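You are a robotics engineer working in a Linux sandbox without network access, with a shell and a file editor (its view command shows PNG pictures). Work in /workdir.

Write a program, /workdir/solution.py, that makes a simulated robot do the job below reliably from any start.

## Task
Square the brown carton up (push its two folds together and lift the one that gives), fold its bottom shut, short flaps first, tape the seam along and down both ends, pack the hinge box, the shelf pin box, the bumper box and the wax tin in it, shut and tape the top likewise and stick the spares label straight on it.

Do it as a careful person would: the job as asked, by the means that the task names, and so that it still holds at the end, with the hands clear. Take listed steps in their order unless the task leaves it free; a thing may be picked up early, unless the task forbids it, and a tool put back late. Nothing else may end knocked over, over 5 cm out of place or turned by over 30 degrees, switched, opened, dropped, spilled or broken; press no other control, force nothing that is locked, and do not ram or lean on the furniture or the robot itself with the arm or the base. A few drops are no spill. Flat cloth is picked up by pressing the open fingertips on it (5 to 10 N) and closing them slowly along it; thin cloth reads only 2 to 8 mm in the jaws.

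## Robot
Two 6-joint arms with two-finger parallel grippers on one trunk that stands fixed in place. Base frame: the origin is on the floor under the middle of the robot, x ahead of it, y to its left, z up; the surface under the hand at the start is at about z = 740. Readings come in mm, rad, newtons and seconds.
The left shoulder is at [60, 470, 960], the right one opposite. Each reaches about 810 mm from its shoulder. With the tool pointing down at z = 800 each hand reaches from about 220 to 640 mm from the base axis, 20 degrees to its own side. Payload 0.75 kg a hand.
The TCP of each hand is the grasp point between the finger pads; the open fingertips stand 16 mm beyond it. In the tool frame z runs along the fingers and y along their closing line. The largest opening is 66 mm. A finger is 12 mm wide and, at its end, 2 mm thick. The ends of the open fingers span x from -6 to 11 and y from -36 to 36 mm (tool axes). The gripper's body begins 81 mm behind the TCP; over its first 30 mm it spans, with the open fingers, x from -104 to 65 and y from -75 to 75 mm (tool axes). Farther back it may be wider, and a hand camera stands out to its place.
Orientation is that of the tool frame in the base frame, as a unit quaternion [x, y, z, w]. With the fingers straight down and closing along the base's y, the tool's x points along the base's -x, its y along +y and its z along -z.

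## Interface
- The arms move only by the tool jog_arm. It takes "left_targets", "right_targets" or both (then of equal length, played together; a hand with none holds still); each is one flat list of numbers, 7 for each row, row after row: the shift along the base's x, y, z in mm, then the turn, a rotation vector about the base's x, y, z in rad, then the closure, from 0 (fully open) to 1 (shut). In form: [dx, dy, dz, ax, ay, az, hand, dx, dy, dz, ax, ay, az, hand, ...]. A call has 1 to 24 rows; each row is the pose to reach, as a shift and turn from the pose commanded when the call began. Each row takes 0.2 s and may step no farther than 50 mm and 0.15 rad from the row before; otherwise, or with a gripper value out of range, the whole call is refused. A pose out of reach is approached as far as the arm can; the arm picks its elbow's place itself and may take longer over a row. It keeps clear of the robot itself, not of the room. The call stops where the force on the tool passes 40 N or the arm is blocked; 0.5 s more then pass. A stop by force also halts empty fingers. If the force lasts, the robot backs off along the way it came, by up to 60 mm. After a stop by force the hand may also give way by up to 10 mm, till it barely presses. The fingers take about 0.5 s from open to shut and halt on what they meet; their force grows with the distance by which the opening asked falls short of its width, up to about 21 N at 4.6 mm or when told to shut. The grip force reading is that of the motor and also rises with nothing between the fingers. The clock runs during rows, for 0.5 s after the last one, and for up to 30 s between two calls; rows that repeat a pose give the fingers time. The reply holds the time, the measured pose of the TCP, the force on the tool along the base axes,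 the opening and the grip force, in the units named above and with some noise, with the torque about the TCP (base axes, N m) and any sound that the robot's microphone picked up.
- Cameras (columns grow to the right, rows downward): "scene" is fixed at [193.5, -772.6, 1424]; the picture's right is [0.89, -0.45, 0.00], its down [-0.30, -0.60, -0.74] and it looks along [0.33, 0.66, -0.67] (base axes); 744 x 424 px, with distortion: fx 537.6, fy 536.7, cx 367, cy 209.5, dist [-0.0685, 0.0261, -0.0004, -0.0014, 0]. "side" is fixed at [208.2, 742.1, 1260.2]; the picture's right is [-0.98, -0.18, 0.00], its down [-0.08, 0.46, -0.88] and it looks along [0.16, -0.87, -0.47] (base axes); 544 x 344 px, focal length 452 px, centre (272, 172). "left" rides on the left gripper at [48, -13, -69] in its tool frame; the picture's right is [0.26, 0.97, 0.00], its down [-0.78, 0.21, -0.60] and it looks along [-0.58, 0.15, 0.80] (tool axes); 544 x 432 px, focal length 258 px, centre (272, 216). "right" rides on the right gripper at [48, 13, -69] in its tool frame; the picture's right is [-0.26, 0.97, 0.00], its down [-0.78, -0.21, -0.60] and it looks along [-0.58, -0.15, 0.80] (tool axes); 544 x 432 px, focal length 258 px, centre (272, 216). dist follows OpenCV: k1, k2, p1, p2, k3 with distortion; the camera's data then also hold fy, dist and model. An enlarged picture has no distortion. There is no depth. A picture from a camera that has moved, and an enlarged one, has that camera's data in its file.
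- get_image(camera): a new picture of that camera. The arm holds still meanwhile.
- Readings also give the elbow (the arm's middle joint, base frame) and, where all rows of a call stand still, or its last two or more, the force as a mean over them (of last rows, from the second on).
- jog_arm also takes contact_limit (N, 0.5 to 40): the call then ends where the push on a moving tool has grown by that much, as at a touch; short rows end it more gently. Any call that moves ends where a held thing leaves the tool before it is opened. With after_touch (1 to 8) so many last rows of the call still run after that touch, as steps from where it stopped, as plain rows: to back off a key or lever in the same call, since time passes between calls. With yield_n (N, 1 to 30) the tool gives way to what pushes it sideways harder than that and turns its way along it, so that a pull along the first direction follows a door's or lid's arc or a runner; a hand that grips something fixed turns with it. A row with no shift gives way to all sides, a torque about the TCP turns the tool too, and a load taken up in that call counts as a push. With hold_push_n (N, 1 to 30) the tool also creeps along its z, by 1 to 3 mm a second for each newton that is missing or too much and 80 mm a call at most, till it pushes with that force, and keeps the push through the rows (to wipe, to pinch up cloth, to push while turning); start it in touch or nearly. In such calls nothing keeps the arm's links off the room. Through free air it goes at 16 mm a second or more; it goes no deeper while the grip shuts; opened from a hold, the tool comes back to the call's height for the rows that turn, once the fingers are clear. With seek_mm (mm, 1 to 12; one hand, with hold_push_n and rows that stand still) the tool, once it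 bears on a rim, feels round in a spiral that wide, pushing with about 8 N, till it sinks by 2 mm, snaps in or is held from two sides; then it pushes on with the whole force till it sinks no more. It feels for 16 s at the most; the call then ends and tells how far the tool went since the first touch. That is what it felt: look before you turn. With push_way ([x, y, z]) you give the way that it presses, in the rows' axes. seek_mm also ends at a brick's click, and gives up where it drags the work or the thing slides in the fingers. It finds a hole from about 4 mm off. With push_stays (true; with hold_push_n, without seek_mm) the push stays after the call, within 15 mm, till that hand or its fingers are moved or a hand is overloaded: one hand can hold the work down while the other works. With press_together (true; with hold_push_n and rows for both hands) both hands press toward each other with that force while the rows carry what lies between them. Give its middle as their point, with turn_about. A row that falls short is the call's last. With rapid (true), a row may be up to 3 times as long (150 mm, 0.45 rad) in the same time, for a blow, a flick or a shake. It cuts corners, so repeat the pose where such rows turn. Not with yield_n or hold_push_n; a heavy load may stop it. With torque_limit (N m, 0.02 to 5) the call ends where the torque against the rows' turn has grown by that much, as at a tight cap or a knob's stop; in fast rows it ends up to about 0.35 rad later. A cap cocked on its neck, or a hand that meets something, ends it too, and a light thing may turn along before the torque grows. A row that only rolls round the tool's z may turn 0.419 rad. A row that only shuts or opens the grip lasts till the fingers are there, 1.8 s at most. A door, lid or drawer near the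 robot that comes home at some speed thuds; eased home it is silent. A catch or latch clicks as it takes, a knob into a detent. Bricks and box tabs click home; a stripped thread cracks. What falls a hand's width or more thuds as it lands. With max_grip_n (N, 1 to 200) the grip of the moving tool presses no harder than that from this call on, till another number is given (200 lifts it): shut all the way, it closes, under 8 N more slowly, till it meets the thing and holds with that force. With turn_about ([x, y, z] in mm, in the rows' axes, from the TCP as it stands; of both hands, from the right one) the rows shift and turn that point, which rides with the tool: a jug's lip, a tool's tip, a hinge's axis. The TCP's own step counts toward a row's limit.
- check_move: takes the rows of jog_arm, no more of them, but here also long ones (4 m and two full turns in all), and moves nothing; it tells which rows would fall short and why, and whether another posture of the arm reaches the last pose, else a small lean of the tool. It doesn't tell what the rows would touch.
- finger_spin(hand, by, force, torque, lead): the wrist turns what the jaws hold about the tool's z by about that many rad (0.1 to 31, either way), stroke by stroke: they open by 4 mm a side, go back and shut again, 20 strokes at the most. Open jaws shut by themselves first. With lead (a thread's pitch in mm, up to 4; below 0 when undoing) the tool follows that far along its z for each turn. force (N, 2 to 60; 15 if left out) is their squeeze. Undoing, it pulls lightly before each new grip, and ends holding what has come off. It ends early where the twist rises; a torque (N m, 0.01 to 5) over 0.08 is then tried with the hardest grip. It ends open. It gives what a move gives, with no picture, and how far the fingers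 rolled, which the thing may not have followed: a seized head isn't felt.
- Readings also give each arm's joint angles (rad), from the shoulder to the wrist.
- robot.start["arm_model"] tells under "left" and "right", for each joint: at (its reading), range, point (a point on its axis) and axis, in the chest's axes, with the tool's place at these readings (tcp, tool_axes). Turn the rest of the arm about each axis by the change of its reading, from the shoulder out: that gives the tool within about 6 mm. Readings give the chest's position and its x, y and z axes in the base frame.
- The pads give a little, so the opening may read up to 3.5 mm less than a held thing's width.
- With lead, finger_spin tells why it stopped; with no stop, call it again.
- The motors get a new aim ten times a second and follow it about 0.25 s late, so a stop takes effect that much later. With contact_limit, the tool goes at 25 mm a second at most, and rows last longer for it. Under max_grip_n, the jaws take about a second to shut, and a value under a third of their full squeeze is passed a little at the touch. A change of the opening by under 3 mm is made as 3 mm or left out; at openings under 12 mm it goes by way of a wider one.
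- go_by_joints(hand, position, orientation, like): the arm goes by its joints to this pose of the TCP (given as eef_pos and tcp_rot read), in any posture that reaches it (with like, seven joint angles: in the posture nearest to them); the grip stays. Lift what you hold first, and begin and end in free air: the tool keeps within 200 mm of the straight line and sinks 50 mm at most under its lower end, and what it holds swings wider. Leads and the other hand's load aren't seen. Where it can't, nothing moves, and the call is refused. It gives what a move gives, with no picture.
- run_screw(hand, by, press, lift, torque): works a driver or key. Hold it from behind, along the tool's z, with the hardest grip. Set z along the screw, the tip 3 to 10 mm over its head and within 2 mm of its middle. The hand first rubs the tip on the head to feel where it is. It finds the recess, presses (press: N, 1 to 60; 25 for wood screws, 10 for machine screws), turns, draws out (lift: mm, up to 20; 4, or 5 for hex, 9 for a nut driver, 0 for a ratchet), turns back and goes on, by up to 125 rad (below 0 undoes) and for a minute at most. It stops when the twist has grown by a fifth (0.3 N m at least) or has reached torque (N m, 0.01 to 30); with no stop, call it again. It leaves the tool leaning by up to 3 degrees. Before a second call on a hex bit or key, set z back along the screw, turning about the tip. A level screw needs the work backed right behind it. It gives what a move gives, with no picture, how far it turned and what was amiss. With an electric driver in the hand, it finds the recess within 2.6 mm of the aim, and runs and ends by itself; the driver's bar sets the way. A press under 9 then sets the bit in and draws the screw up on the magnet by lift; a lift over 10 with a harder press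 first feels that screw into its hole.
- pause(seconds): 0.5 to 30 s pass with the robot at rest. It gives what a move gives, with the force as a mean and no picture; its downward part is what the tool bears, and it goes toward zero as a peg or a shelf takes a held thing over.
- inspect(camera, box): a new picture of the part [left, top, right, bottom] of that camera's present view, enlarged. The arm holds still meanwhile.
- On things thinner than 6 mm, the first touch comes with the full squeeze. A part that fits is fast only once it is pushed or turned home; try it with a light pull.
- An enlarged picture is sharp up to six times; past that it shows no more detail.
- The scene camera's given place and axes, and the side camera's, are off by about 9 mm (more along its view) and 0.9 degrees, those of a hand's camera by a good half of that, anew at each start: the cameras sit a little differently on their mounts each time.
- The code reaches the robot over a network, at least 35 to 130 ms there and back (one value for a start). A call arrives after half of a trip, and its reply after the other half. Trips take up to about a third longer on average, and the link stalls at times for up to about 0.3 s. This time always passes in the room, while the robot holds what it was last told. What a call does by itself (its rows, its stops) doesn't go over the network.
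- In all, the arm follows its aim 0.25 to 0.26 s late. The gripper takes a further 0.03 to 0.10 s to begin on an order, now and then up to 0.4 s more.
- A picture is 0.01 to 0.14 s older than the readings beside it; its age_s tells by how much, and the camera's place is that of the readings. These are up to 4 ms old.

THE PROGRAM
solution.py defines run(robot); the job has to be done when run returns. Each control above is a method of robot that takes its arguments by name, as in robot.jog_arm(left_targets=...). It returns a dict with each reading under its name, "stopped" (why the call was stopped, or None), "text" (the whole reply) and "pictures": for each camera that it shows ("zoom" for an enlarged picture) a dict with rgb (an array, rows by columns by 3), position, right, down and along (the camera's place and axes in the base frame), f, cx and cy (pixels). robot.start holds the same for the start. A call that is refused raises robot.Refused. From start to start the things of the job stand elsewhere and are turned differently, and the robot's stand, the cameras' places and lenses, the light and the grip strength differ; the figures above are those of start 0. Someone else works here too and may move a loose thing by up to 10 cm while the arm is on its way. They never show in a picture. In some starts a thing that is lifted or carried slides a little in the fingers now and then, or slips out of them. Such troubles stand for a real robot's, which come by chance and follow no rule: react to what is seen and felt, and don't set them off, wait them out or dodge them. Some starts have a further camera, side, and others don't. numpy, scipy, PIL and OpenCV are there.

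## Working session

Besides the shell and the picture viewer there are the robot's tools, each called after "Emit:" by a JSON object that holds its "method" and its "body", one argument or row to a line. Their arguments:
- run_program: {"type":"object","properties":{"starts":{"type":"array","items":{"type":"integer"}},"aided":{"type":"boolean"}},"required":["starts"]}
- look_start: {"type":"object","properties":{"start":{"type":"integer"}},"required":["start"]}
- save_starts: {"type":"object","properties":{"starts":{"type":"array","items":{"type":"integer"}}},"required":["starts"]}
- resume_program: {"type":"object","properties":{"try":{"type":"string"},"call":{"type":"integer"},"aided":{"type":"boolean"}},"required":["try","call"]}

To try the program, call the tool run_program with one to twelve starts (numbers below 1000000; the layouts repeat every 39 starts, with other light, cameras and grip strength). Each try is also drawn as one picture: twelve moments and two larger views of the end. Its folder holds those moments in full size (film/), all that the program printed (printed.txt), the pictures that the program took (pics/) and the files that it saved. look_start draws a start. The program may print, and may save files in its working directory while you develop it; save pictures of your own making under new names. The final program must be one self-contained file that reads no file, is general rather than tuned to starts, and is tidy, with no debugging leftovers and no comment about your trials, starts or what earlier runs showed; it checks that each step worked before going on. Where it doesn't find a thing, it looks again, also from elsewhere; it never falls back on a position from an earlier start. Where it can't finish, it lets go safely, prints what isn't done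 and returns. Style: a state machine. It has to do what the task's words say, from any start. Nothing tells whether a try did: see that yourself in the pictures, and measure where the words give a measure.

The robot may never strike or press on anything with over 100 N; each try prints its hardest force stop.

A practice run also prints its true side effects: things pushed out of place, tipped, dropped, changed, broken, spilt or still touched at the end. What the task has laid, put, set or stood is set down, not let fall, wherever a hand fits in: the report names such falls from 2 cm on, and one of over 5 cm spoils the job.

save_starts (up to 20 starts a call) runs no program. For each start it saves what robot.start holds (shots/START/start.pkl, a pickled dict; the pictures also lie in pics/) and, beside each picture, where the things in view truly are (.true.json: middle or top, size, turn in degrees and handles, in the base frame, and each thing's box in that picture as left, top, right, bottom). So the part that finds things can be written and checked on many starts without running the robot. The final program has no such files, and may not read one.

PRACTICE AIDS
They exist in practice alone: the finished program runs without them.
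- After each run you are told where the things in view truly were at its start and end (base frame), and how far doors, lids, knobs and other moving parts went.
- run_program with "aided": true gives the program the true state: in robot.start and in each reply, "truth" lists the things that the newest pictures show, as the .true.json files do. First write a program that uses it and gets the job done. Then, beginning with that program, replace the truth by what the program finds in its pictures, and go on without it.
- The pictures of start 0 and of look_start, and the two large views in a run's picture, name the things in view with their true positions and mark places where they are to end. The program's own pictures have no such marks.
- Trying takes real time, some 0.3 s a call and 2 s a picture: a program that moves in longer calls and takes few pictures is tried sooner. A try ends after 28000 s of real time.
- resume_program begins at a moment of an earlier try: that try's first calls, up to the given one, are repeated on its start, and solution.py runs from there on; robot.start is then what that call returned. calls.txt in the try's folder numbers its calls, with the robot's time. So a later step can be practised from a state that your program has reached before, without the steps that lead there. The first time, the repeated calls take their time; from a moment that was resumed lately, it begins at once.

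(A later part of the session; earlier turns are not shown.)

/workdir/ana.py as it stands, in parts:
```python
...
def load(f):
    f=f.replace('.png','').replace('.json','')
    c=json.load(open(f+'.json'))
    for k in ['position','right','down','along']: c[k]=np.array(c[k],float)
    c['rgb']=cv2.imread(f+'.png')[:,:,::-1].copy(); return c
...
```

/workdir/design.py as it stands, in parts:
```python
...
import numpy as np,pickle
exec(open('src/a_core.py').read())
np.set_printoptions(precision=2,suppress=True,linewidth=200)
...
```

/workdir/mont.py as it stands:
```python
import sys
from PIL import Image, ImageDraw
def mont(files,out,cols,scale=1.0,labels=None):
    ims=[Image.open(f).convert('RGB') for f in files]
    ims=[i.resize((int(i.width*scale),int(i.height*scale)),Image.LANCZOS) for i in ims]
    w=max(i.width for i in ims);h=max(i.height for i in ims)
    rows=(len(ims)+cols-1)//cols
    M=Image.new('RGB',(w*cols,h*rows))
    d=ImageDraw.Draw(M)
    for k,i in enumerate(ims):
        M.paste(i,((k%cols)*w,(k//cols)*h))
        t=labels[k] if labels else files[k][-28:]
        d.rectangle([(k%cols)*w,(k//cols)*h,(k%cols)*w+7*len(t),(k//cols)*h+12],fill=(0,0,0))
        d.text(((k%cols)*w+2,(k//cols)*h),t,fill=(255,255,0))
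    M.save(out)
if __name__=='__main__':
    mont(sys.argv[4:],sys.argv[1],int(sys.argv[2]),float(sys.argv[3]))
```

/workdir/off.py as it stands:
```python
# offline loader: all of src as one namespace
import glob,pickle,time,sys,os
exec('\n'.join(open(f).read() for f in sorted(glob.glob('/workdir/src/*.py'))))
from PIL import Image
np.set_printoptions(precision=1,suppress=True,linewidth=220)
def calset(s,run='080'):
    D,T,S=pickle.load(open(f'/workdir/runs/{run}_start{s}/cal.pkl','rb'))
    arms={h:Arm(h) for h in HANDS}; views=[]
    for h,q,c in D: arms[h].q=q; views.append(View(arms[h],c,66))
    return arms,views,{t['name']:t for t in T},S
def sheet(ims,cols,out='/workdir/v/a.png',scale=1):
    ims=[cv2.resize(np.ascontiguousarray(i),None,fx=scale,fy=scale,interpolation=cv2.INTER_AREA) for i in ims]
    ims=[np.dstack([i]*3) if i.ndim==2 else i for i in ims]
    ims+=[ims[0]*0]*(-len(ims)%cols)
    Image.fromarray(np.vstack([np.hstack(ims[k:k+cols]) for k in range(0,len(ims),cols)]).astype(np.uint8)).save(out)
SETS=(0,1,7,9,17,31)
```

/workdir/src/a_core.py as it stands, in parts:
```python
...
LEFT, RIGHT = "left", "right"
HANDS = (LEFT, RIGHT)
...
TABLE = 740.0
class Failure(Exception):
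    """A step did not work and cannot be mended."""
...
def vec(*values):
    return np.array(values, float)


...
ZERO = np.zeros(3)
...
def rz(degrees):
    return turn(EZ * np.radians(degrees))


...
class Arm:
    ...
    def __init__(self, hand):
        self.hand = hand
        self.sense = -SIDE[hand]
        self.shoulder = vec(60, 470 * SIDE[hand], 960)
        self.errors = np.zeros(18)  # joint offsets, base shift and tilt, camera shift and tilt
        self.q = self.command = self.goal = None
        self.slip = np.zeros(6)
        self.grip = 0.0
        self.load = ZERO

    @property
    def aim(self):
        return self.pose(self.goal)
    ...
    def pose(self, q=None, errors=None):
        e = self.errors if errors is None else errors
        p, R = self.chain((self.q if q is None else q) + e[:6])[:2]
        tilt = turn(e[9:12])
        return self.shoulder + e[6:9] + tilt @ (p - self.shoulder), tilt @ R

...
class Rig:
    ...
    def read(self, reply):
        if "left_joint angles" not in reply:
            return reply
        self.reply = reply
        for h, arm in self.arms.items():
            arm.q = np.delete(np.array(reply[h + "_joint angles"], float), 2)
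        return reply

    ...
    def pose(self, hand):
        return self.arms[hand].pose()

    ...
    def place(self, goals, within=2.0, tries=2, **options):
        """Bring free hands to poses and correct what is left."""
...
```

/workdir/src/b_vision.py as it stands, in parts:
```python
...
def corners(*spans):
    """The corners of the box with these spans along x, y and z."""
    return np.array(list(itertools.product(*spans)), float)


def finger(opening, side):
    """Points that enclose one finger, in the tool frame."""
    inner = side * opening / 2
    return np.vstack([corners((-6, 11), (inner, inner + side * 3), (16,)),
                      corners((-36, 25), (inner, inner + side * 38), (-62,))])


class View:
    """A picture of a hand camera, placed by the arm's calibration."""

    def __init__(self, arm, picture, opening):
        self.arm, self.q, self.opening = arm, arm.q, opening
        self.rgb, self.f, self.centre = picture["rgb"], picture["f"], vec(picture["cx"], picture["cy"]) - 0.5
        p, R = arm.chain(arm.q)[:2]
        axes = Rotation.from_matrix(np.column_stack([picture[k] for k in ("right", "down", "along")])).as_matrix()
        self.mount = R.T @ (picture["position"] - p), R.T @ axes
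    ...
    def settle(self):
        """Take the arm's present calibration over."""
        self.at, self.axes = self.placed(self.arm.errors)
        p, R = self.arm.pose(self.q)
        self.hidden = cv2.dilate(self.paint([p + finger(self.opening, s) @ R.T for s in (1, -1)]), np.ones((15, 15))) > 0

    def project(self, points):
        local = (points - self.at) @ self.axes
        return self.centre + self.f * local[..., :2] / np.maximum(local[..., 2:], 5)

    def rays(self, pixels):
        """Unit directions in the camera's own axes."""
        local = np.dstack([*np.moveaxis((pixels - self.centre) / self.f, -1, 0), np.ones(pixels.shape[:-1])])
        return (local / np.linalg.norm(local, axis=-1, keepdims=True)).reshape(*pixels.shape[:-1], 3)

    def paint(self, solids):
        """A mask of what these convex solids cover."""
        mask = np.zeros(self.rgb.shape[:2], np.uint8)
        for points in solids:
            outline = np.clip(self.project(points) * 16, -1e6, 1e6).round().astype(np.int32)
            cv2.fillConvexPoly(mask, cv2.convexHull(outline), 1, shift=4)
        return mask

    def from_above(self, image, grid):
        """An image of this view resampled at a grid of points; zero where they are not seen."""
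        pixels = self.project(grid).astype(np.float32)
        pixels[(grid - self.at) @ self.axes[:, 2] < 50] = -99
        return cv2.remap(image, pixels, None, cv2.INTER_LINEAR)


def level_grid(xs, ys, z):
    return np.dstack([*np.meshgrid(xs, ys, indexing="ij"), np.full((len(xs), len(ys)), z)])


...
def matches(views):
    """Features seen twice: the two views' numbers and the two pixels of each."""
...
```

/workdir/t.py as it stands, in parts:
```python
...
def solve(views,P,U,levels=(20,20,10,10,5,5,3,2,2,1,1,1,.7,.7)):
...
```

View /workdir/v/a.png

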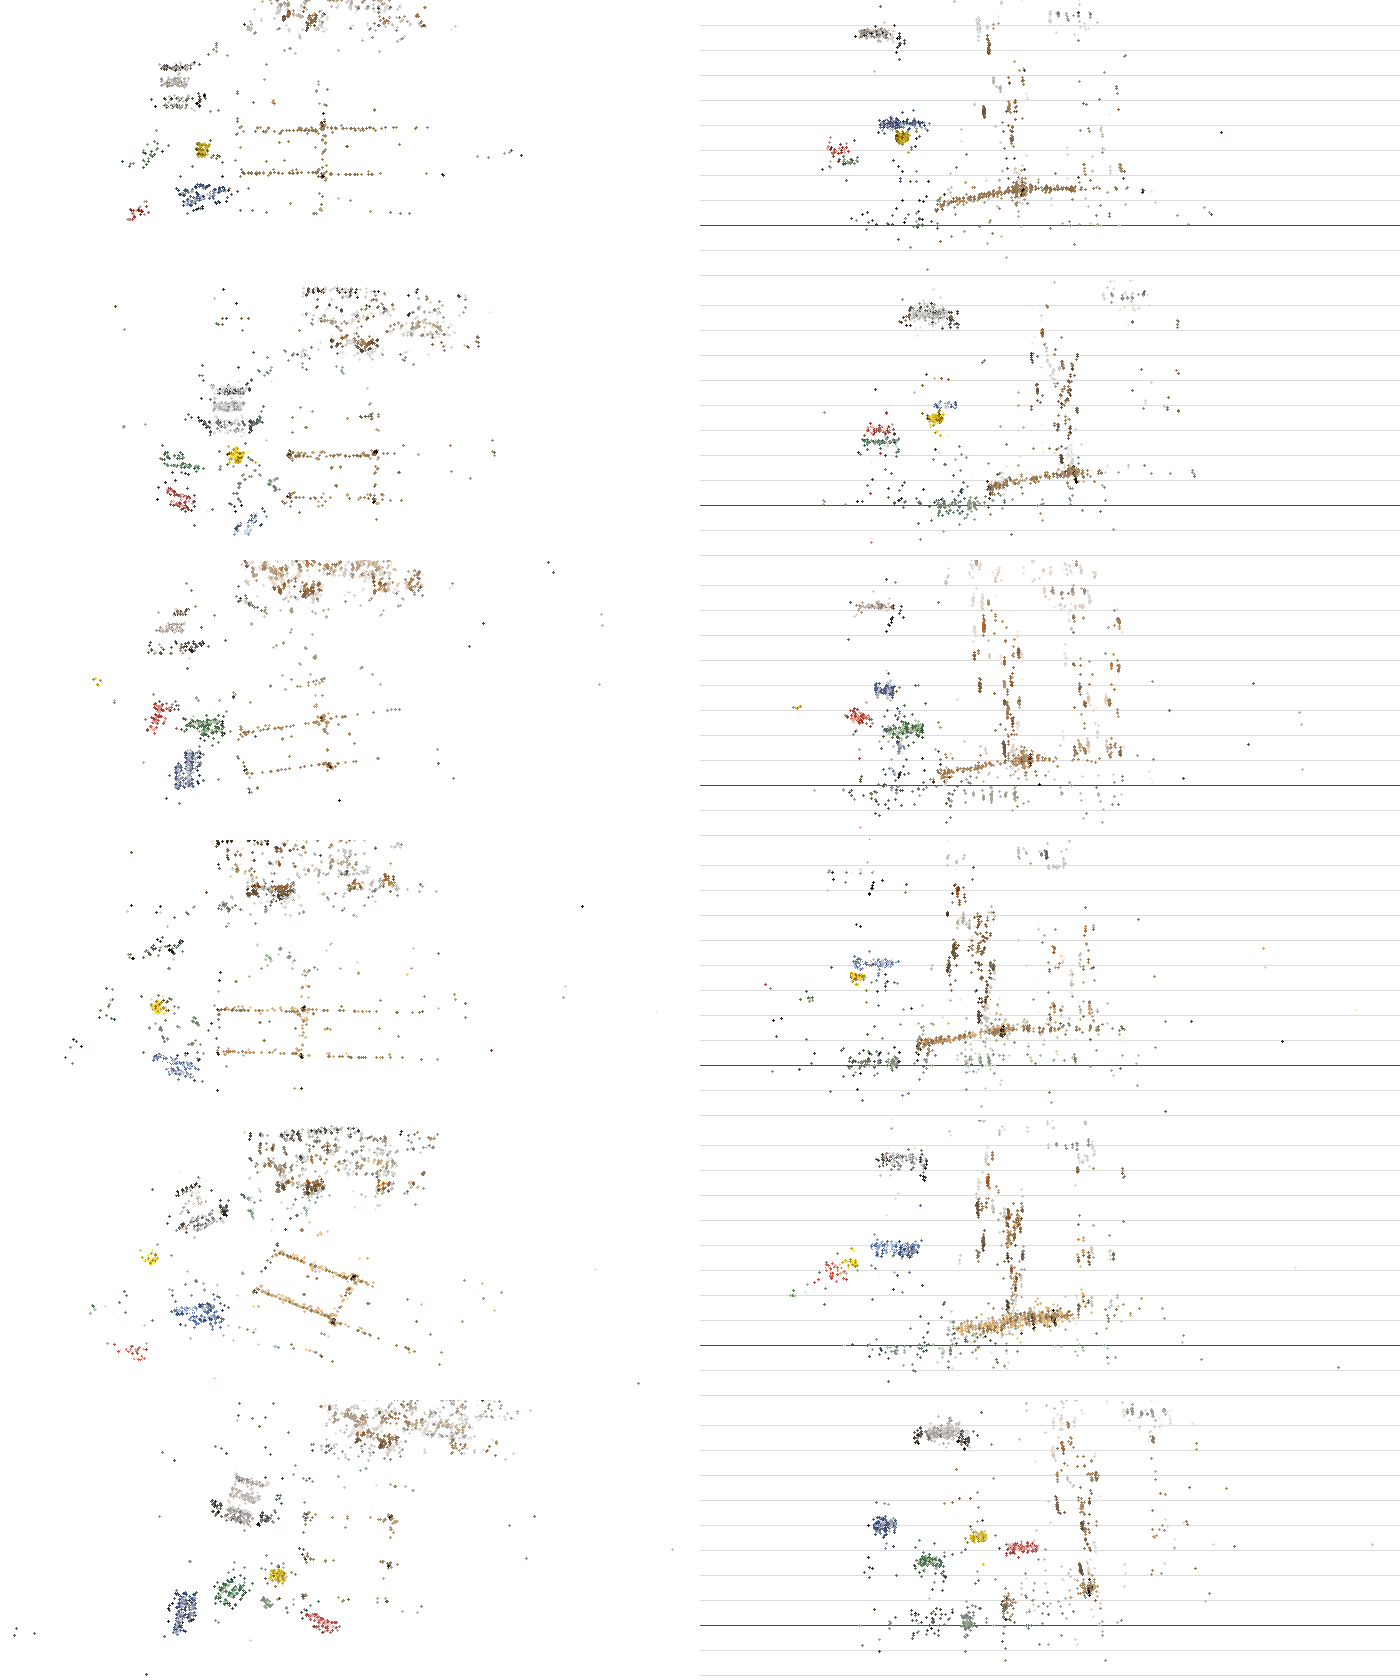

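```bash
cd /workdir && cat > t2.py <<'E'
from off import *
ims=[]
for s in SETS:
    arms,views,T,S=calset(s); x=pickle.load(open(f'v/x{s}.pkl','rb'))[0]
    for h,e in zip(HANDS,x.reshape(2,18)): arms[h].errors=e
    for k in (0,10):
        v=views[k]; v.settle(); im=np.max([w.rgb for w in views[k:k+10]],0)[130:230,150:410]; im=cv2.resize(im,None,fx=3,fy=3,interpolation=cv2.INTER_CUBIC)
        p,R=v.arm.pose(v.q)
        for sd in (1,-1):
            for u in v.project(p+corners((-6,11),(33*sd,36*sd),(16,))@R.T): cv2.circle(im,tuple(((u-(150,130)+.5)*3).astype(int)),2,(255,0,255),-1)
        ims.append(im)
sheet(ims,2,scale=.8)
E
python3 t2.py
```

```text
(no output)
```

View /workdir/v/a.png

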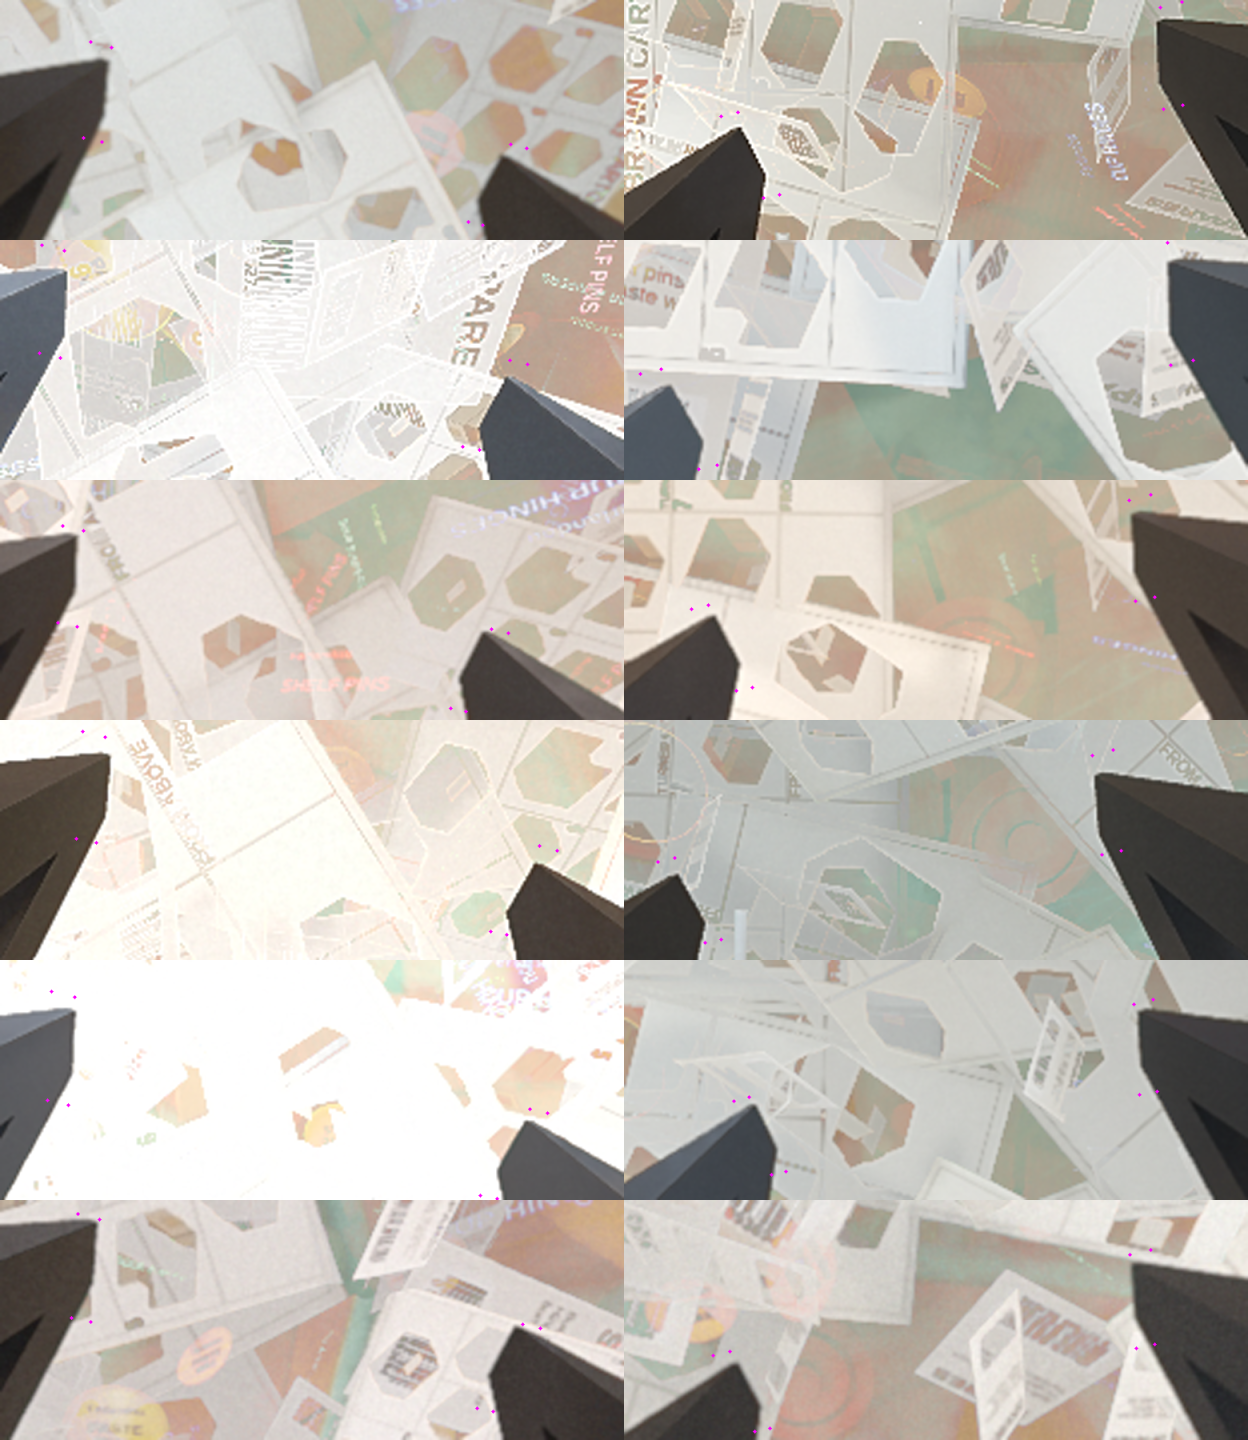

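```bash
cd /workdir && cat >> off.py <<'E'
def calibrated(s):
    arms,views,T,S=calset(s); x=pickle.load(open(f'/workdir/v/x{s}.pkl','rb'))[0]
    for h,e in zip(HANDS,x.reshape(2,18)): arms[h].errors=e
    for v in views: v.settle()
    return arms,views,T,S
E
cat > t2.py <<'E'
from off import *
ims=[]
def box(t,sh=6,size=None,off=(0,0,0)):
    h=np.array(size or t['size'])/2-sh; h[2]+=sh; return vec(*t['centre'])+(corners(*[(-a,a) for a in h])+off)@rz(t['yaw']).T
for s in SETS:
    arms,views,T,S=calibrated(s)
    M={'carton':([box(T['brown carton'],10,[410,274,10],(85,0,4))],(150,90,30)),'blue':([box(T['hinge box'])],(0,0,255)),'red':([box(T['shelf pin box']),box(T['red tape gun'],5,[110,22,20],(-95,-17,0))],(255,0,0)),'green':([box(T['bumper box'])],(0,130,0)),
       'tin':([box(T['wax tin'],12)],(220,200,0)),'label':([box(T['spares label'])],(150,150,150)),'roll':([box(T['red tape gun'],0,[50,6,40],(38,50,0))],(255,0,255))}
    for h in HANDS:
        im=np.full((400,500,3),255,np.uint8); vs=[v for v in views if v.arm.hand==h]; Sm={k:[] for k in [*M,'table']}
        for v in vs:
            L=np.log(cv2.GaussianBlur(v.rgb,(0,0),1).astype(np.float32)+6); C=np.dstack([L[...,0]-L[...,1],L[...,2]-L[...,1]])
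            m={k:v.paint(x[0])>0 for k,x in M.items()}; anyy=cv2.dilate(np.any(list(m.values()),0).astype(np.uint8),np.ones((41,41)))>0
            m['table']=(v.paint([corners((270,560),(-400,220),(740,))])>0)&~anyy
            for k in m: Sm[k].append(C[m[k]&~v.hidden])
        Sm={k:np.vstack(x) for k,x in Sm.items()}; t=np.median(Sm['table'],0); print(s,h,t.round(2).tolist(),{k:(np.median(x,0)-t).round(2).tolist() for k,x in Sm.items() if len(x)})
        for g in np.arange(-1,1.6,.5): cv2.line(im,(int(200+g*170),0),(int(200+g*170),400),(220,220,220)); cv2.line(im,(0,int(150+g*170)),(500,int(150+g*170)),(220,220,220))
        for k,x in Sm.items():
            if len(x):
                x=x[np.random.randint(len(x),size=1500)]-t; u=np.clip((200+x[:,0]*170).astype(int),0,499); w=np.clip((150-x[:,1]*170).astype(int),0,399); im[w,u]=M[k][1] if k in M else (0,200,200)
        ims.append(im)
sheet(ims,4,scale=.8)
E
python3 t2.py | sed 's/np.float32//g' | python3 -c "
import sys,re
for l in sys.stdin: print(re.sub(r'(\d\.\d\d)\d+',r'\1',l.strip()))"
```

```text
0 left [-0.10, -0.15] {'carton': [0.30, -0.18], 'blue': [-0.12, 0.46], 'red': [0.97, -0.00], 'green': [-0.31, -0.20], 'tin': [0.25, -1.14], 'label': [0.11, 0.11], 'roll': [0.51, -0.61], 'table': [0.0, 0.0]}
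0 right [-0.10, -0.15] {'carton': [0.33, -0.18], 'blue': [-0.18, 0.54], 'red': [1.05, -0.05], 'green': [-0.33, -0.25], 'tin': [0.33, -1.33], 'label': [0.14, 0.10], 'roll': [0.49, -0.54], 'table': [0.0, 0.0]}
1 left [-0.10, -0.11] {'carton': [0.30, -0.17], 'blue': [-0.10, 0.36], 'red': [0.97, 0.03], 'green': [-0.30, -0.14], 'tin': [0.21, -1.0], 'label': [0.11, 0.10], 'roll': [0.55, -0.62], 'table': [0.0, 0.0]}
1 right [-0.15, -0.10] {'carton': [0.34, -0.20], 'blue': [-0.20, 0.52], 'red': [0.98, -0.01], 'green': [-0.40, -0.18], 'tin': [0.33, -1.60], 'label': [0.17, 0.07], 'roll': [0.50, -0.52], 'table': [0.0, 0.0]}
7 left [-0.05, -0.15] {'carton': [0.30, -0.18], 'blue': [-0.12, 0.46], 'red': [0.95, 0.01], 'green': [-0.30, -0.15], 'tin': [0.25, -1.35], 'label': [0.12, 0.10], 'roll': [0.56, -0.68], 'table': [0.0, 0.0]}
7 right [-0.07, -0.15] {'carton': [0.33, -0.20], 'blue': [-0.11, 0.47], 'red': [1.0, -0.00], 'green': [-0.34, -0.23], 'tin': [0.33, -1.23], 'label': [0.15, 0.07], 'roll': [0.47, -0.60], 'table': [0.0, 0.0]}
9 left [-0.09, -0.12] {'carton': [0.30, -0.18], 'blue': [-0.10, 0.43], 'red': [1.00, -0.07], 'green': [-0.31, -0.23], 'tin': [0.25, -0.95], 'label': [0.12, 0.09], 'roll': [0.57, -0.72], 'table': [0.0, 0.0]}
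9 right [-0.15, -0.10] {'carton': [0.31, -0.18], 'blue': [-0.17, 0.5], 'red': [0.87, -0.05], 'green': [-0.14, -0.25], 'tin': [0.33, -1.36], 'label': [0.15, 0.09], 'roll': [0.77, -0.34], 'table': [0.0, 0.0]}
17 left [-0.14, -0.10] {'carton': [0.33, -0.18], 'blue': [-0.11, 0.47], 'red': [0.98, 0.02], 'green': [-0.34, -0.23], 'tin': [0.25, -1.30], 'label': [0.15, 0.10], 'roll': [0.50, -0.57], 'table': [0.0, 0.0]}
17 right [-0.15, -0.10] {'carton': [0.34, -0.20], 'blue': [-0.20, 0.54], 'red': [0.91, 0.05], 'green': [-0.31, -0.18], 'tin': [0.31, -1.24], 'label': [0.15, 0.09], 'roll': [0.54, -0.61], 'table': [0.0, 0.0]}
31 left [-0.09, -0.11] {'carton': [0.28, -0.15], 'blue': [-0.14, 0.47], 'red': [0.92, 0.07], 'green': [-0.28, -0.14], 'tin': [0.23, -0.92], 'label': [0.12, 0.10], 'roll': [0.57, -0.61], 'table': [0.0, 0.0]}
31 right [-0.11, -0.11] {'carton': [0.31, -0.15], 'blue': [-0.20, 0.52], 'red': [0.98, 0.02], 'green': [-0.30, -0.20], 'tin': [0.27, -1.30], 'label': [0.14, 0.10], 'roll': [0.50, -0.62], 'table': [0.0, 0.0]}
```

View /workdir/v/a.png

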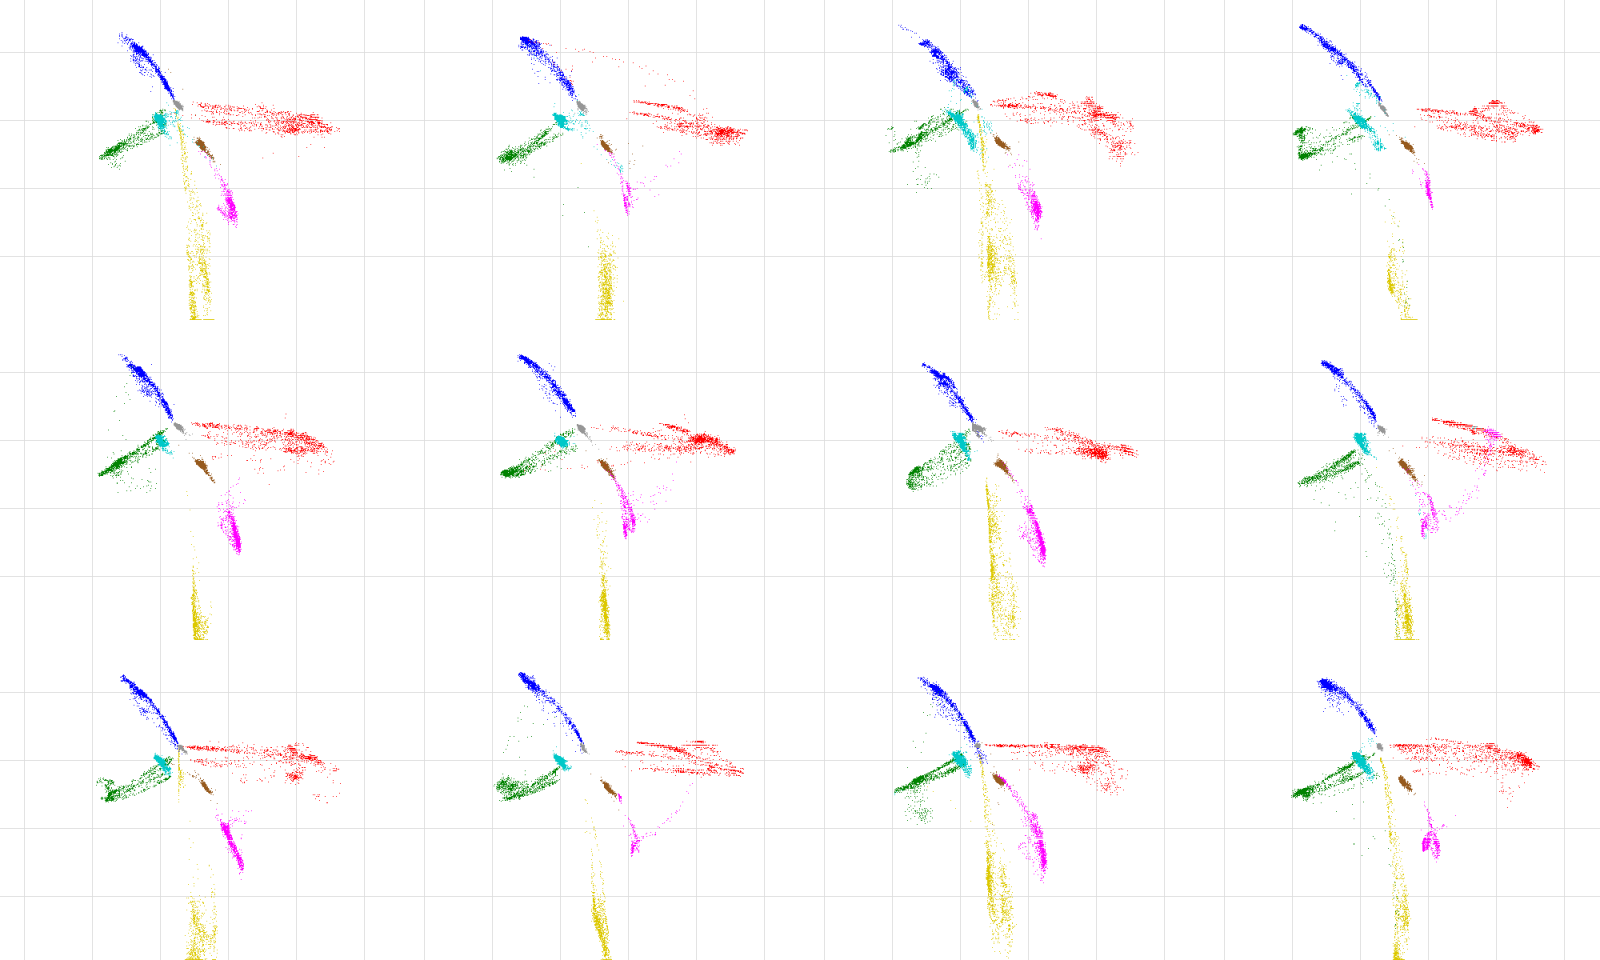

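```bash
cd /workdir && ls runs/063_start0/pics | grep png; python3 mont.py v/a.png 3 1 $(ls runs/063_start0/pics/*.png | grep -v '/000_'); cat lay.py lay2.py | head -60
```

```text
146_right.png
147_left.png
150_right.png
156_right.png
157_left.png
158_scene.png
import json,glob,numpy as np,cv2,pickle
def things(s):
    T={}
    for f in glob.glob(f'shots/{s}/pics/*.true.json'):
        for t in json.load(open(f))['things']:
            T.setdefault((t['name'],tuple(t.get('centre',[0]))),t)
    return list(T.values())
if __name__=='__main__':
    S=.2; W,H=270,150
    M=np.full((H*7,W*6,3),255,np.uint8)
    for s in range(39):
        im=np.full((H,W,3),255,np.uint8)
        def px(x,y): return (int((520-y)*S),int((880-x)*S))
        def rect(c,l,w,yaw,col):
            a=np.radians(yaw);u=np.array([np.cos(a),np.sin(a)]);v=np.array([-u[1],u[0]])
            cv2.polylines(im,[np.array([px(*(np.array(c[:2])+i*l/2*u+j*w/2*v)) for i,j in((1,1),(1,-1),(-1,-1),(-1,1))])],True,col,1)
        cv2.line(im,px(130,0),px(880,0),(220,220,220)); cv2.line(im,px(400,520),px(400,-830),(220,220,220))
        for y in (470,-470): cv2.circle(im,px(60,y),int(600*S),(255,220,200))
        for t in things(s):
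            n=t['name']
            if n=='brown carton':
                a=np.radians(t['yaw']); rect(np.array(t['centre'][:2])+85*np.array([np.cos(a),np.sin(a)]),410,274,t['yaw'],(30,100,160))
            elif 'size' in t and 'centre' in t and not n.startswith('brown'):
                col={'hinge box':(255,0,0),'shelf pin box':(0,0,255),'bumper box':(0,160,0),'wax tin':(0,200,220),'red tape gun':(160,0,160),'spares label':(0,0,0)}.get(n,(150,150,150))
                rect(t['centre'],*t['size'][:2],t['yaw'],col)
        cv2.putText(im,str(s),(3,12),0,.45,(0,0,0)); cv2.rectangle(im,(0,0),(W-1,H-1),(0,0,0))
        M[s//6*H:s//6*H+H,s%6*W:s%6*W+W]=im
    cv2.imwrite('v/a.png',M)
import sys,glob
from ana import *
from lay import things
S=.27; X0,X1,Y0,Y1=150,900,-800,500
def top(s):
    fs=[glob.glob(f'shots/{s}/pics/*{n}.json') for n in ('scene','side')]
    Yg,Xg=np.meshgrid(np.arange(Y1,Y0,-1/S),np.arange(X1,X0,-1/S))
    out=None
    for f in fs:
        if not f: continue
        c=load(f[0]); u=projd(c,np.stack([Xg.ravel(),Yg.ravel(),np.full(Xg.size,742)],1)).astype(np.float32)
        im=cv2.remap(cv2.GaussianBlur(c['rgb'],(0,0),.8),u[:,0].reshape(Xg.shape)-.5,u[:,1].reshape(Xg.shape)-.5,cv2.INTER_LINEAR)
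        out=im if out is None else np.where((out.max(2)<70)[...,None]&(im.max(2)>0)[...,None],im,out)
    im=np.ascontiguousarray(out[:,:,::-1])
    def px(x,y): return (int((Y1-y)*S),int((X1-x)*S))
    def rect(c,l,w,yaw,col):
        a=np.radians(yaw);u=np.array([np.cos(a),np.sin(a)]);v=np.array([-u[1],u[0]])
        cv2.polylines(im,[np.array([px(*(np.array(c[:2])+i*l/2*u+j*w/2*v)) for i,j in((1,1),(1,-1),(-1,-1),(-1,1))])],True,col,1)
    for t in things(s):
        n=t['name']
        if n=='brown carton':
            a=np.radians(t['yaw']); rect(np.array(t['centre'][:2])+85*np.array([np.cos(a),np.sin(a)]),410,274,t['yaw'],(0,0,0))
        elif 'size' in t and 'centre' in t and not n.startswith('brown'): rect(t['centre'],*t['size'][:2],t['yaw'],(255,0,255))
    cv2.circle(im,px(385,-90),int(165*S),(255,255,255)); cv2.line(im,px(150,0),px(900,0),(255,255,255))
    cv2.putText(im,str(s),(3,14),0,.55,(0,255,255),2); return im
a,b=int(sys.argv[1]),int(sys.argv[2])
I=[top(s) for s in range(a,b)]
while len(I)%5: I.append(I[0]*0)
cv2.imwrite('v/a.png',np.vstack([np.hstack(I[i:i+5]) for i in range(0,len(I),5)]))
```

View /workdir/v/a.png

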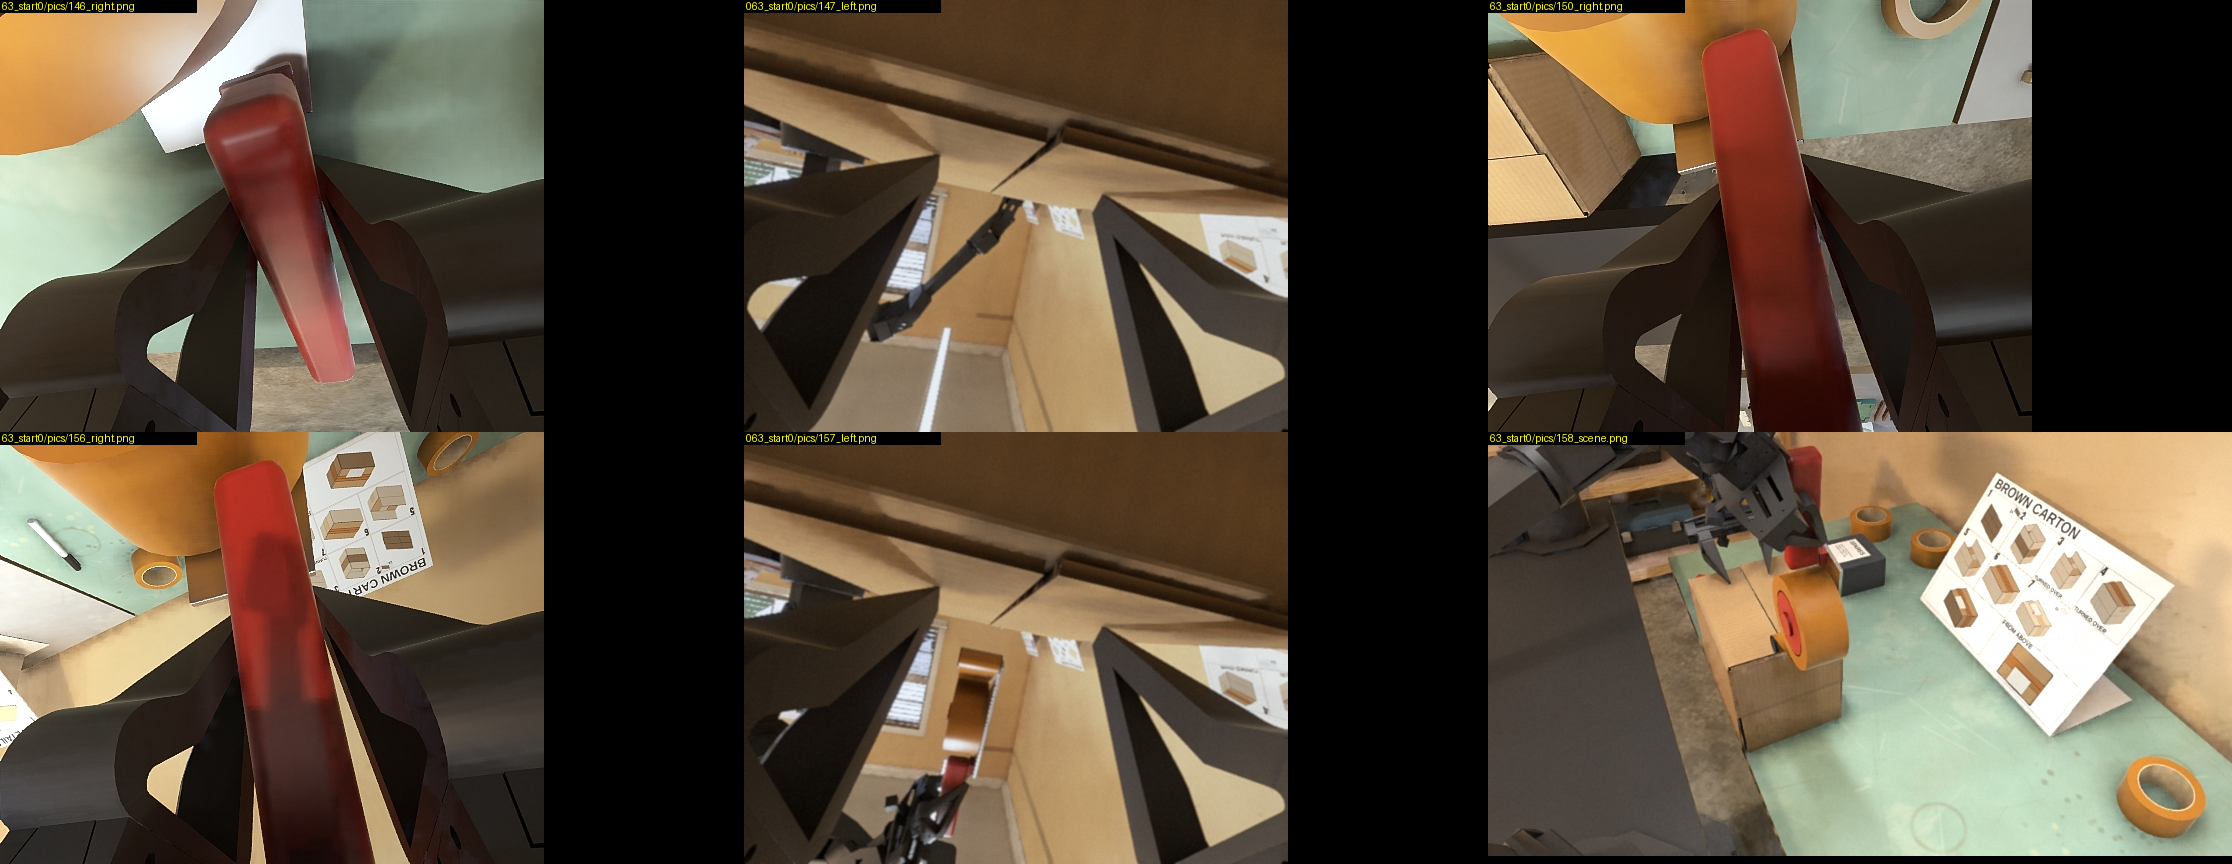

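```bash
cd /workdir && python3 - <<'E'
s=open('src/b_vision.py').read()
s=s.replace('''def finger(opening, side):''','''def drum(x, y, radius, heights):
    """Points round an upright cylinder."""
    return np.array([(x + radius * np.cos(a), y + radius * np.sin(a), z)
                     for a in np.linspace(0, 2 * np.pi, 24, endpoint=False) for z in heights])


def finger(opening, side):''')
s=s.replace('corners((-6, 11), (inner, inner + side * 3), (16,))','corners((-3, 10), (inner, inner + side * 3), (16,))')
s=s.replace('''        self.at, self.axes = self.placed(self.arm.errors)
''','''        self.at, self.axes = self.placed(self.arm.errors)
        self.shares, self.known = None, {}
''')
s=s.replace('''        local = np.dstack([*np.moveaxis((pixels - self.centre) / self.f, -1, 0), np.ones(pixels.shape[:-1])])
        return (local / np.linalg.norm(local, axis=-1, keepdims=True)).reshape(*pixels.shape[:-1], 3)
''','''        local = np.insert((pixels - self.centre) / self.f, 2, 1, axis=-1)
        return local / np.linalg.norm(local, axis=-1, keepdims=True)
''')
a=s.index('    def paint('); b=s.index('    def from_above')
s=s[:a]+'''    def outlines(self, solids):
        """The outlines of convex solids in sixteenths of a pixel."""
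        return [cv2.convexHull(np.clip(self.project(points) * 16, -1e5, 1e5).round().astype(np.int32))
                for points in solids]

    def paint(self, solids):
        """A mask of what these convex solids cover."""
        mask = np.zeros(self.rgb.shape[:2], np.uint8)
        for outline in self.outlines(solids):
            cv2.fillConvexPoly(mask, outline, 1, shift=4)
        return mask

    def tones(self):
        """For each pixel: how warm it is, how far from green, and how bright, all as logarithms."""
        r, g, b = np.moveaxis(np.log(cv2.GaussianBlur(self.rgb.astype(np.float32), (0, 0), 0.8) + 6), 2, 0)
        return np.dstack([0.6 * (r - g) - 0.8 * (b - g), 0.8 * (r - g) + 0.6 * (b - g), (r + g + b) / 3])

    def evidence(self, own, maybe=()):
        """1 where a pixel has one of the own colours, -1 where it has not, 0 where that tells nothing."""
        if self.shares is None:
            tones = self.tones() - self.arm.table_tone
            cost = np.array([(((tones[..., :2] - mean) / spread) ** 2).sum(2) for mean, spread in COLOURS.values()],
                            np.float32)
            odds = np.exp((cost.min(0) - cost) / 2)
            self.shares = dict(zip(COLOURS, (odds / odds.sum(0)).astype(np.float16)))
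            grey, bright = self.shares.pop("grey"), np.clip(tones[..., 2] / 0.2 + 0.5, 0, 1)
            self.shares.update(white=grey * bright, dark=grey * (1 - bright))
            self.lit = np.clip((tones[..., 2] + 1.9) / 0.4, 0, 1) * ~self.hidden
        if (own, maybe) not in self.known:
            plus, zero = (sum(self.shares[c].astype(np.float32) for c in group) for group in (own, maybe))
            self.known[own, maybe] = ((2 * plus + zero - 1) * self.lit).astype(np.float32)
        return self.known[own, maybe]

    def total(self, solids, image):
        """The sum of an image over what the solids cover."""
        outlines = self.outlines(solids)
        points = np.vstack(outlines)[:, 0] // 16
        low = np.maximum(points.min(0) - 1, 0)
        part = image[low[1]:max(points[:, 1].max() + 2, 0), low[0]:max(points[:, 0].max() + 2, 0)]
        if not part.size:
            return 0.0
        mask = np.zeros(part.shape, np.uint8)
        for outline in outlines:
            cv2.fillConvexPoly(mask, outline - low * 16, 1, shift=4)
        return cv2.mean(part, mask)[0] * cv2.countNonZero(mask)

'''+s[b:]
s=s.replace('''class View:''','''COLOURS = {  # mean and spread of warmth and of distance from green, against the table's
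    "table": ((0.03, 0.0), (0.11, 0.04)), "grey": ((0.01, 0.165), (0.09, 0.04)),
    "card": ((0.35, 0.14), (0.09, 0.045)), "tape": ((0.8, 0.07), (0.13, 0.08)),
    "blue": ((-0.55, 0.17), (0.13, 0.09)), "red": ((0.55, 0.72), (0.2, 0.15)),
    "green": ((-0.05, -0.4), (0.15, 0.07)), "yellow": ((1.15, -0.5), (0.3, 0.15))}


class View:''')
s+='''

def calibrate(views):
    """Find the errors of both arms from what their cameras saw twice; returns the points seen."""
    pairs, pixels = matches(views)
    if len(pairs) < 600:
        raise Failure("the cameras see too little to calibrate the arms")
    spread = np.repeat([0.012, 0.05, 2.5, 0.009, 6.0, 0.011], 3)
    rays, owners = views[0].rays(pixels), [HANDS.index(view.arm.hand) for view in views]

    def sights(x):
        errors = x.reshape(2, -1) * spread
        at, axes = map(np.array, zip(*[view.placed(errors[k]) for view, k in zip(views, owners)]))
        return at[pairs], np.einsum("nkij,nkj->nki", axes[pairs], rays)

    def misses(x):
        at, way = sights(x)
        base = at[:, 1] - at[:, 0]
        return (views[0].f * (np.cross(way[:, 0], way[:, 1]) * base).sum(1)
                / np.linalg.norm(np.cross(base[:, None], way), axis=(1, 2)))

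    x = np.zeros(36)
    for scale in (30, 20, 20, 10, 10, 5, 5, 3, 2, 2, 1, 1, 1, 0.7, 0.7):
        miss = misses(x)
        slopes = np.array([misses(x + 1e-4 * d) - miss for d in np.eye(36)]) / 1e-4
        weights = 0.5 / (1 + (miss / scale) ** 2) ** 2 / scale ** 2
        x = x - np.linalg.solve(slopes * weights @ slopes.T + np.eye(36), slopes @ (weights * miss) + x)
    good = np.abs(misses(x)) < 1
    if good.mean() < 0.5:
        raise Failure("the calibration of the arms does not fit the pictures")
    for view, k in zip(views, owners):
        view.arm.errors = x.reshape(2, -1)[k] * spread
        view.settle()
    at, way = (a[good] for a in sights(x))
    wide = (way[:, 0] * way[:, 1]).sum(1) < np.cos(0.3)
    across = np.eye(3) - way[wide, :, :, None] * way[wide, :, None, :]
    return np.linalg.solve(across.sum(1), np.einsum("nkij,nkj->ni", across, at[wide])[..., None])[..., 0]


def table_tone(views):
    """The colour of the table as this camera renders it."""
    patch = [corners((260, 600), (-550, 300), (TABLE,))]
    tones = np.vstack([view.tones()[(view.paint(patch) > 0) & ~view.hidden][::7] for view in views])
    tone = vec(0.03, -0.16, 0)
    for _ in range(5):
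        tone = np.median(tones[(np.abs(tones - tone)[:, :2] < (0.2, 0.06)).all(1)], axis=0)
    return tone.astype(np.float32)


# ------------------------------------------------------------ finding things

def placed(solids, x, y, yaw):
    """Solids given about a point of the table, put at a place."""
    R = rz(yaw)
    return [vec(x, y, TABLE) + points @ R.T for points in solids]


def climb(score, start, steps, rounds=5):
    """Pattern search for the top of a score; the steps halve in each round."""
    x, steps = np.array(start, float), np.array(steps, float)
    best = score(x)
    for _ in range(rounds):
        for _ in range(12):
            before = x
            for step in np.diag(steps)[steps > 0]:
                for trial in (x + step, x - step):
                    if (value := score(trial)) > best:
                        x, best = trial, value
                        break
            if x is before:
                break
            if (value := score(2 * x - before)) > best:
                x, best = 2 * x - before, value
        steps = steps / 2
    return x, best


def fit(views, shape, colours, starts, steps, rounds=5):
    """The values for which shape(*values) covers the colours best, and how well it does, from -1 to 1."""
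    images = [view.evidence(*colours) for view in views]

    def score(values):
        solids = shape(*values)
        return sum(view.total(solids, image) for view, image in zip(views, images))

    starts = sorted(starts, key=score, reverse=True)[:3]
    rough = max((climb(score, start, steps, 2) for start in starts), key=lambda result: result[1])[0]
    values, best = climb(score, rough, np.array(steps) / 4, rounds - 2)
    seen = sum(view.total(shape(*values), np.abs(image)) for view, image in zip(views, images))
    return values, best / max(seen, 150)


def likely_places(views, solids, colours, yaws, region):
    """For each yaw, the place within the region where the top of a thing matches the pictures best."""
    pitch, top = 4.0, max(points[:, 2].max() for points in solids)
    grid = level_grid(np.arange(60, 860, pitch), np.arange(-860, 620, pitch), TABLE + top)
    plan = sum(view.from_above(view.evidence(*colours), grid) for view in views)
    plan /= 0.5 + sum(view.from_above(np.abs(view.evidence(*colours)), grid) for view in views)
    allowed = ((grid[..., :2] >= region[0]) & (grid[..., :2] <= region[1])).all(2)
    reach = int(max(np.hypot(*points[:, :2].T).max() for points in solids) / pitch) + 1
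    places = []
    for yaw in yaws:
        kernel = np.zeros((2 * reach + 1,) * 2, np.float32)
        for points in solids:
            outline = ((points @ rz(yaw).T)[:, 1::-1] / pitch + reach).round().astype(np.int32)
            cv2.fillConvexPoly(kernel, cv2.convexHull(outline), 1)
        match = np.where(allowed, cv2.filter2D(plan, -1, kernel, borderType=cv2.BORDER_CONSTANT), -np.inf)
        places.append((*grid.reshape(-1, 3)[match.argmax(), :2], yaw))
    return places
'''
open('src/b_vision.py','w').write(s)
s=open('src/a_core.py').read()
s=s.replace("        self.load = ZERO\n\n    @property","        self.load = ZERO\n        self.table_tone = None\n\n    @property")
open('src/a_core.py','w').write(s)
s=open('off.py').read()
s=s.replace("    for v in views: v.settle()\n","    for v in views: v.settle()\n    for h in HANDS: arms[h].table_tone=table_tone([v for v in views if v.arm.hand==h])\n")
s+='''
PAL={'table':(120,200,170),'card':(170,120,70),'tape':(255,140,0),'blue':(0,0,255),'red':(255,0,0),'green':(0,130,0),'yellow':(255,255,0),'white':(255,255,255),'dark':(70,70,70)}
def classes(v):
    v.evidence(('card',)); return (sum(v.shares[k].astype(np.float32)[...,None]*PAL[k] for k in PAL)*v.lit[...,None]).clip(0,255).astype(np.uint8)
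def over(v,solids,im=None,col=(255,0,255)):
    im=v.rgb.copy() if im is None else im
    for o in v.outlines(solids): cv2.polylines(im,[o],True,col,1,cv2.LINE_AA,shift=4)
    return im
'''
open('off.py','w').write(s)
E
cat > t2.py <<'E'
from off import *
ims=[]
for s in SETS:
    arms,views,T,S=calibrated(s); t=time.time(); ims+=[classes(views[k]) for k in (0,9,19)]; print(s,arms[LEFT].table_tone*100,arms[RIGHT].table_tone*100,time.time()-t)
sheet(ims,3,scale=.75)
E
python3 t2.py
```

```text
0 [  5.8 -17.4 477.6] [  4.8 -18.5 485.3] 0.5330872535705566
1 [  3.3 -16.6 492.6] [  0.5 -18.9 483.7] 0.5200483798980713
7 [  7.  -13.5 498.4] [  6.8 -15.2 498.6] 0.4949069023132324
9 [  3.7 -15.  510.3] [ -1.7 -18.6 490.4] 0.48924922943115234
17 [  0.8 -17.3 517. ] [ -0.9 -19.7 486.4] 0.5110204219818115
31 [  3.  -14.5 490.9] [  0.4 -17.1 490.8] 0.5071098804473877
```

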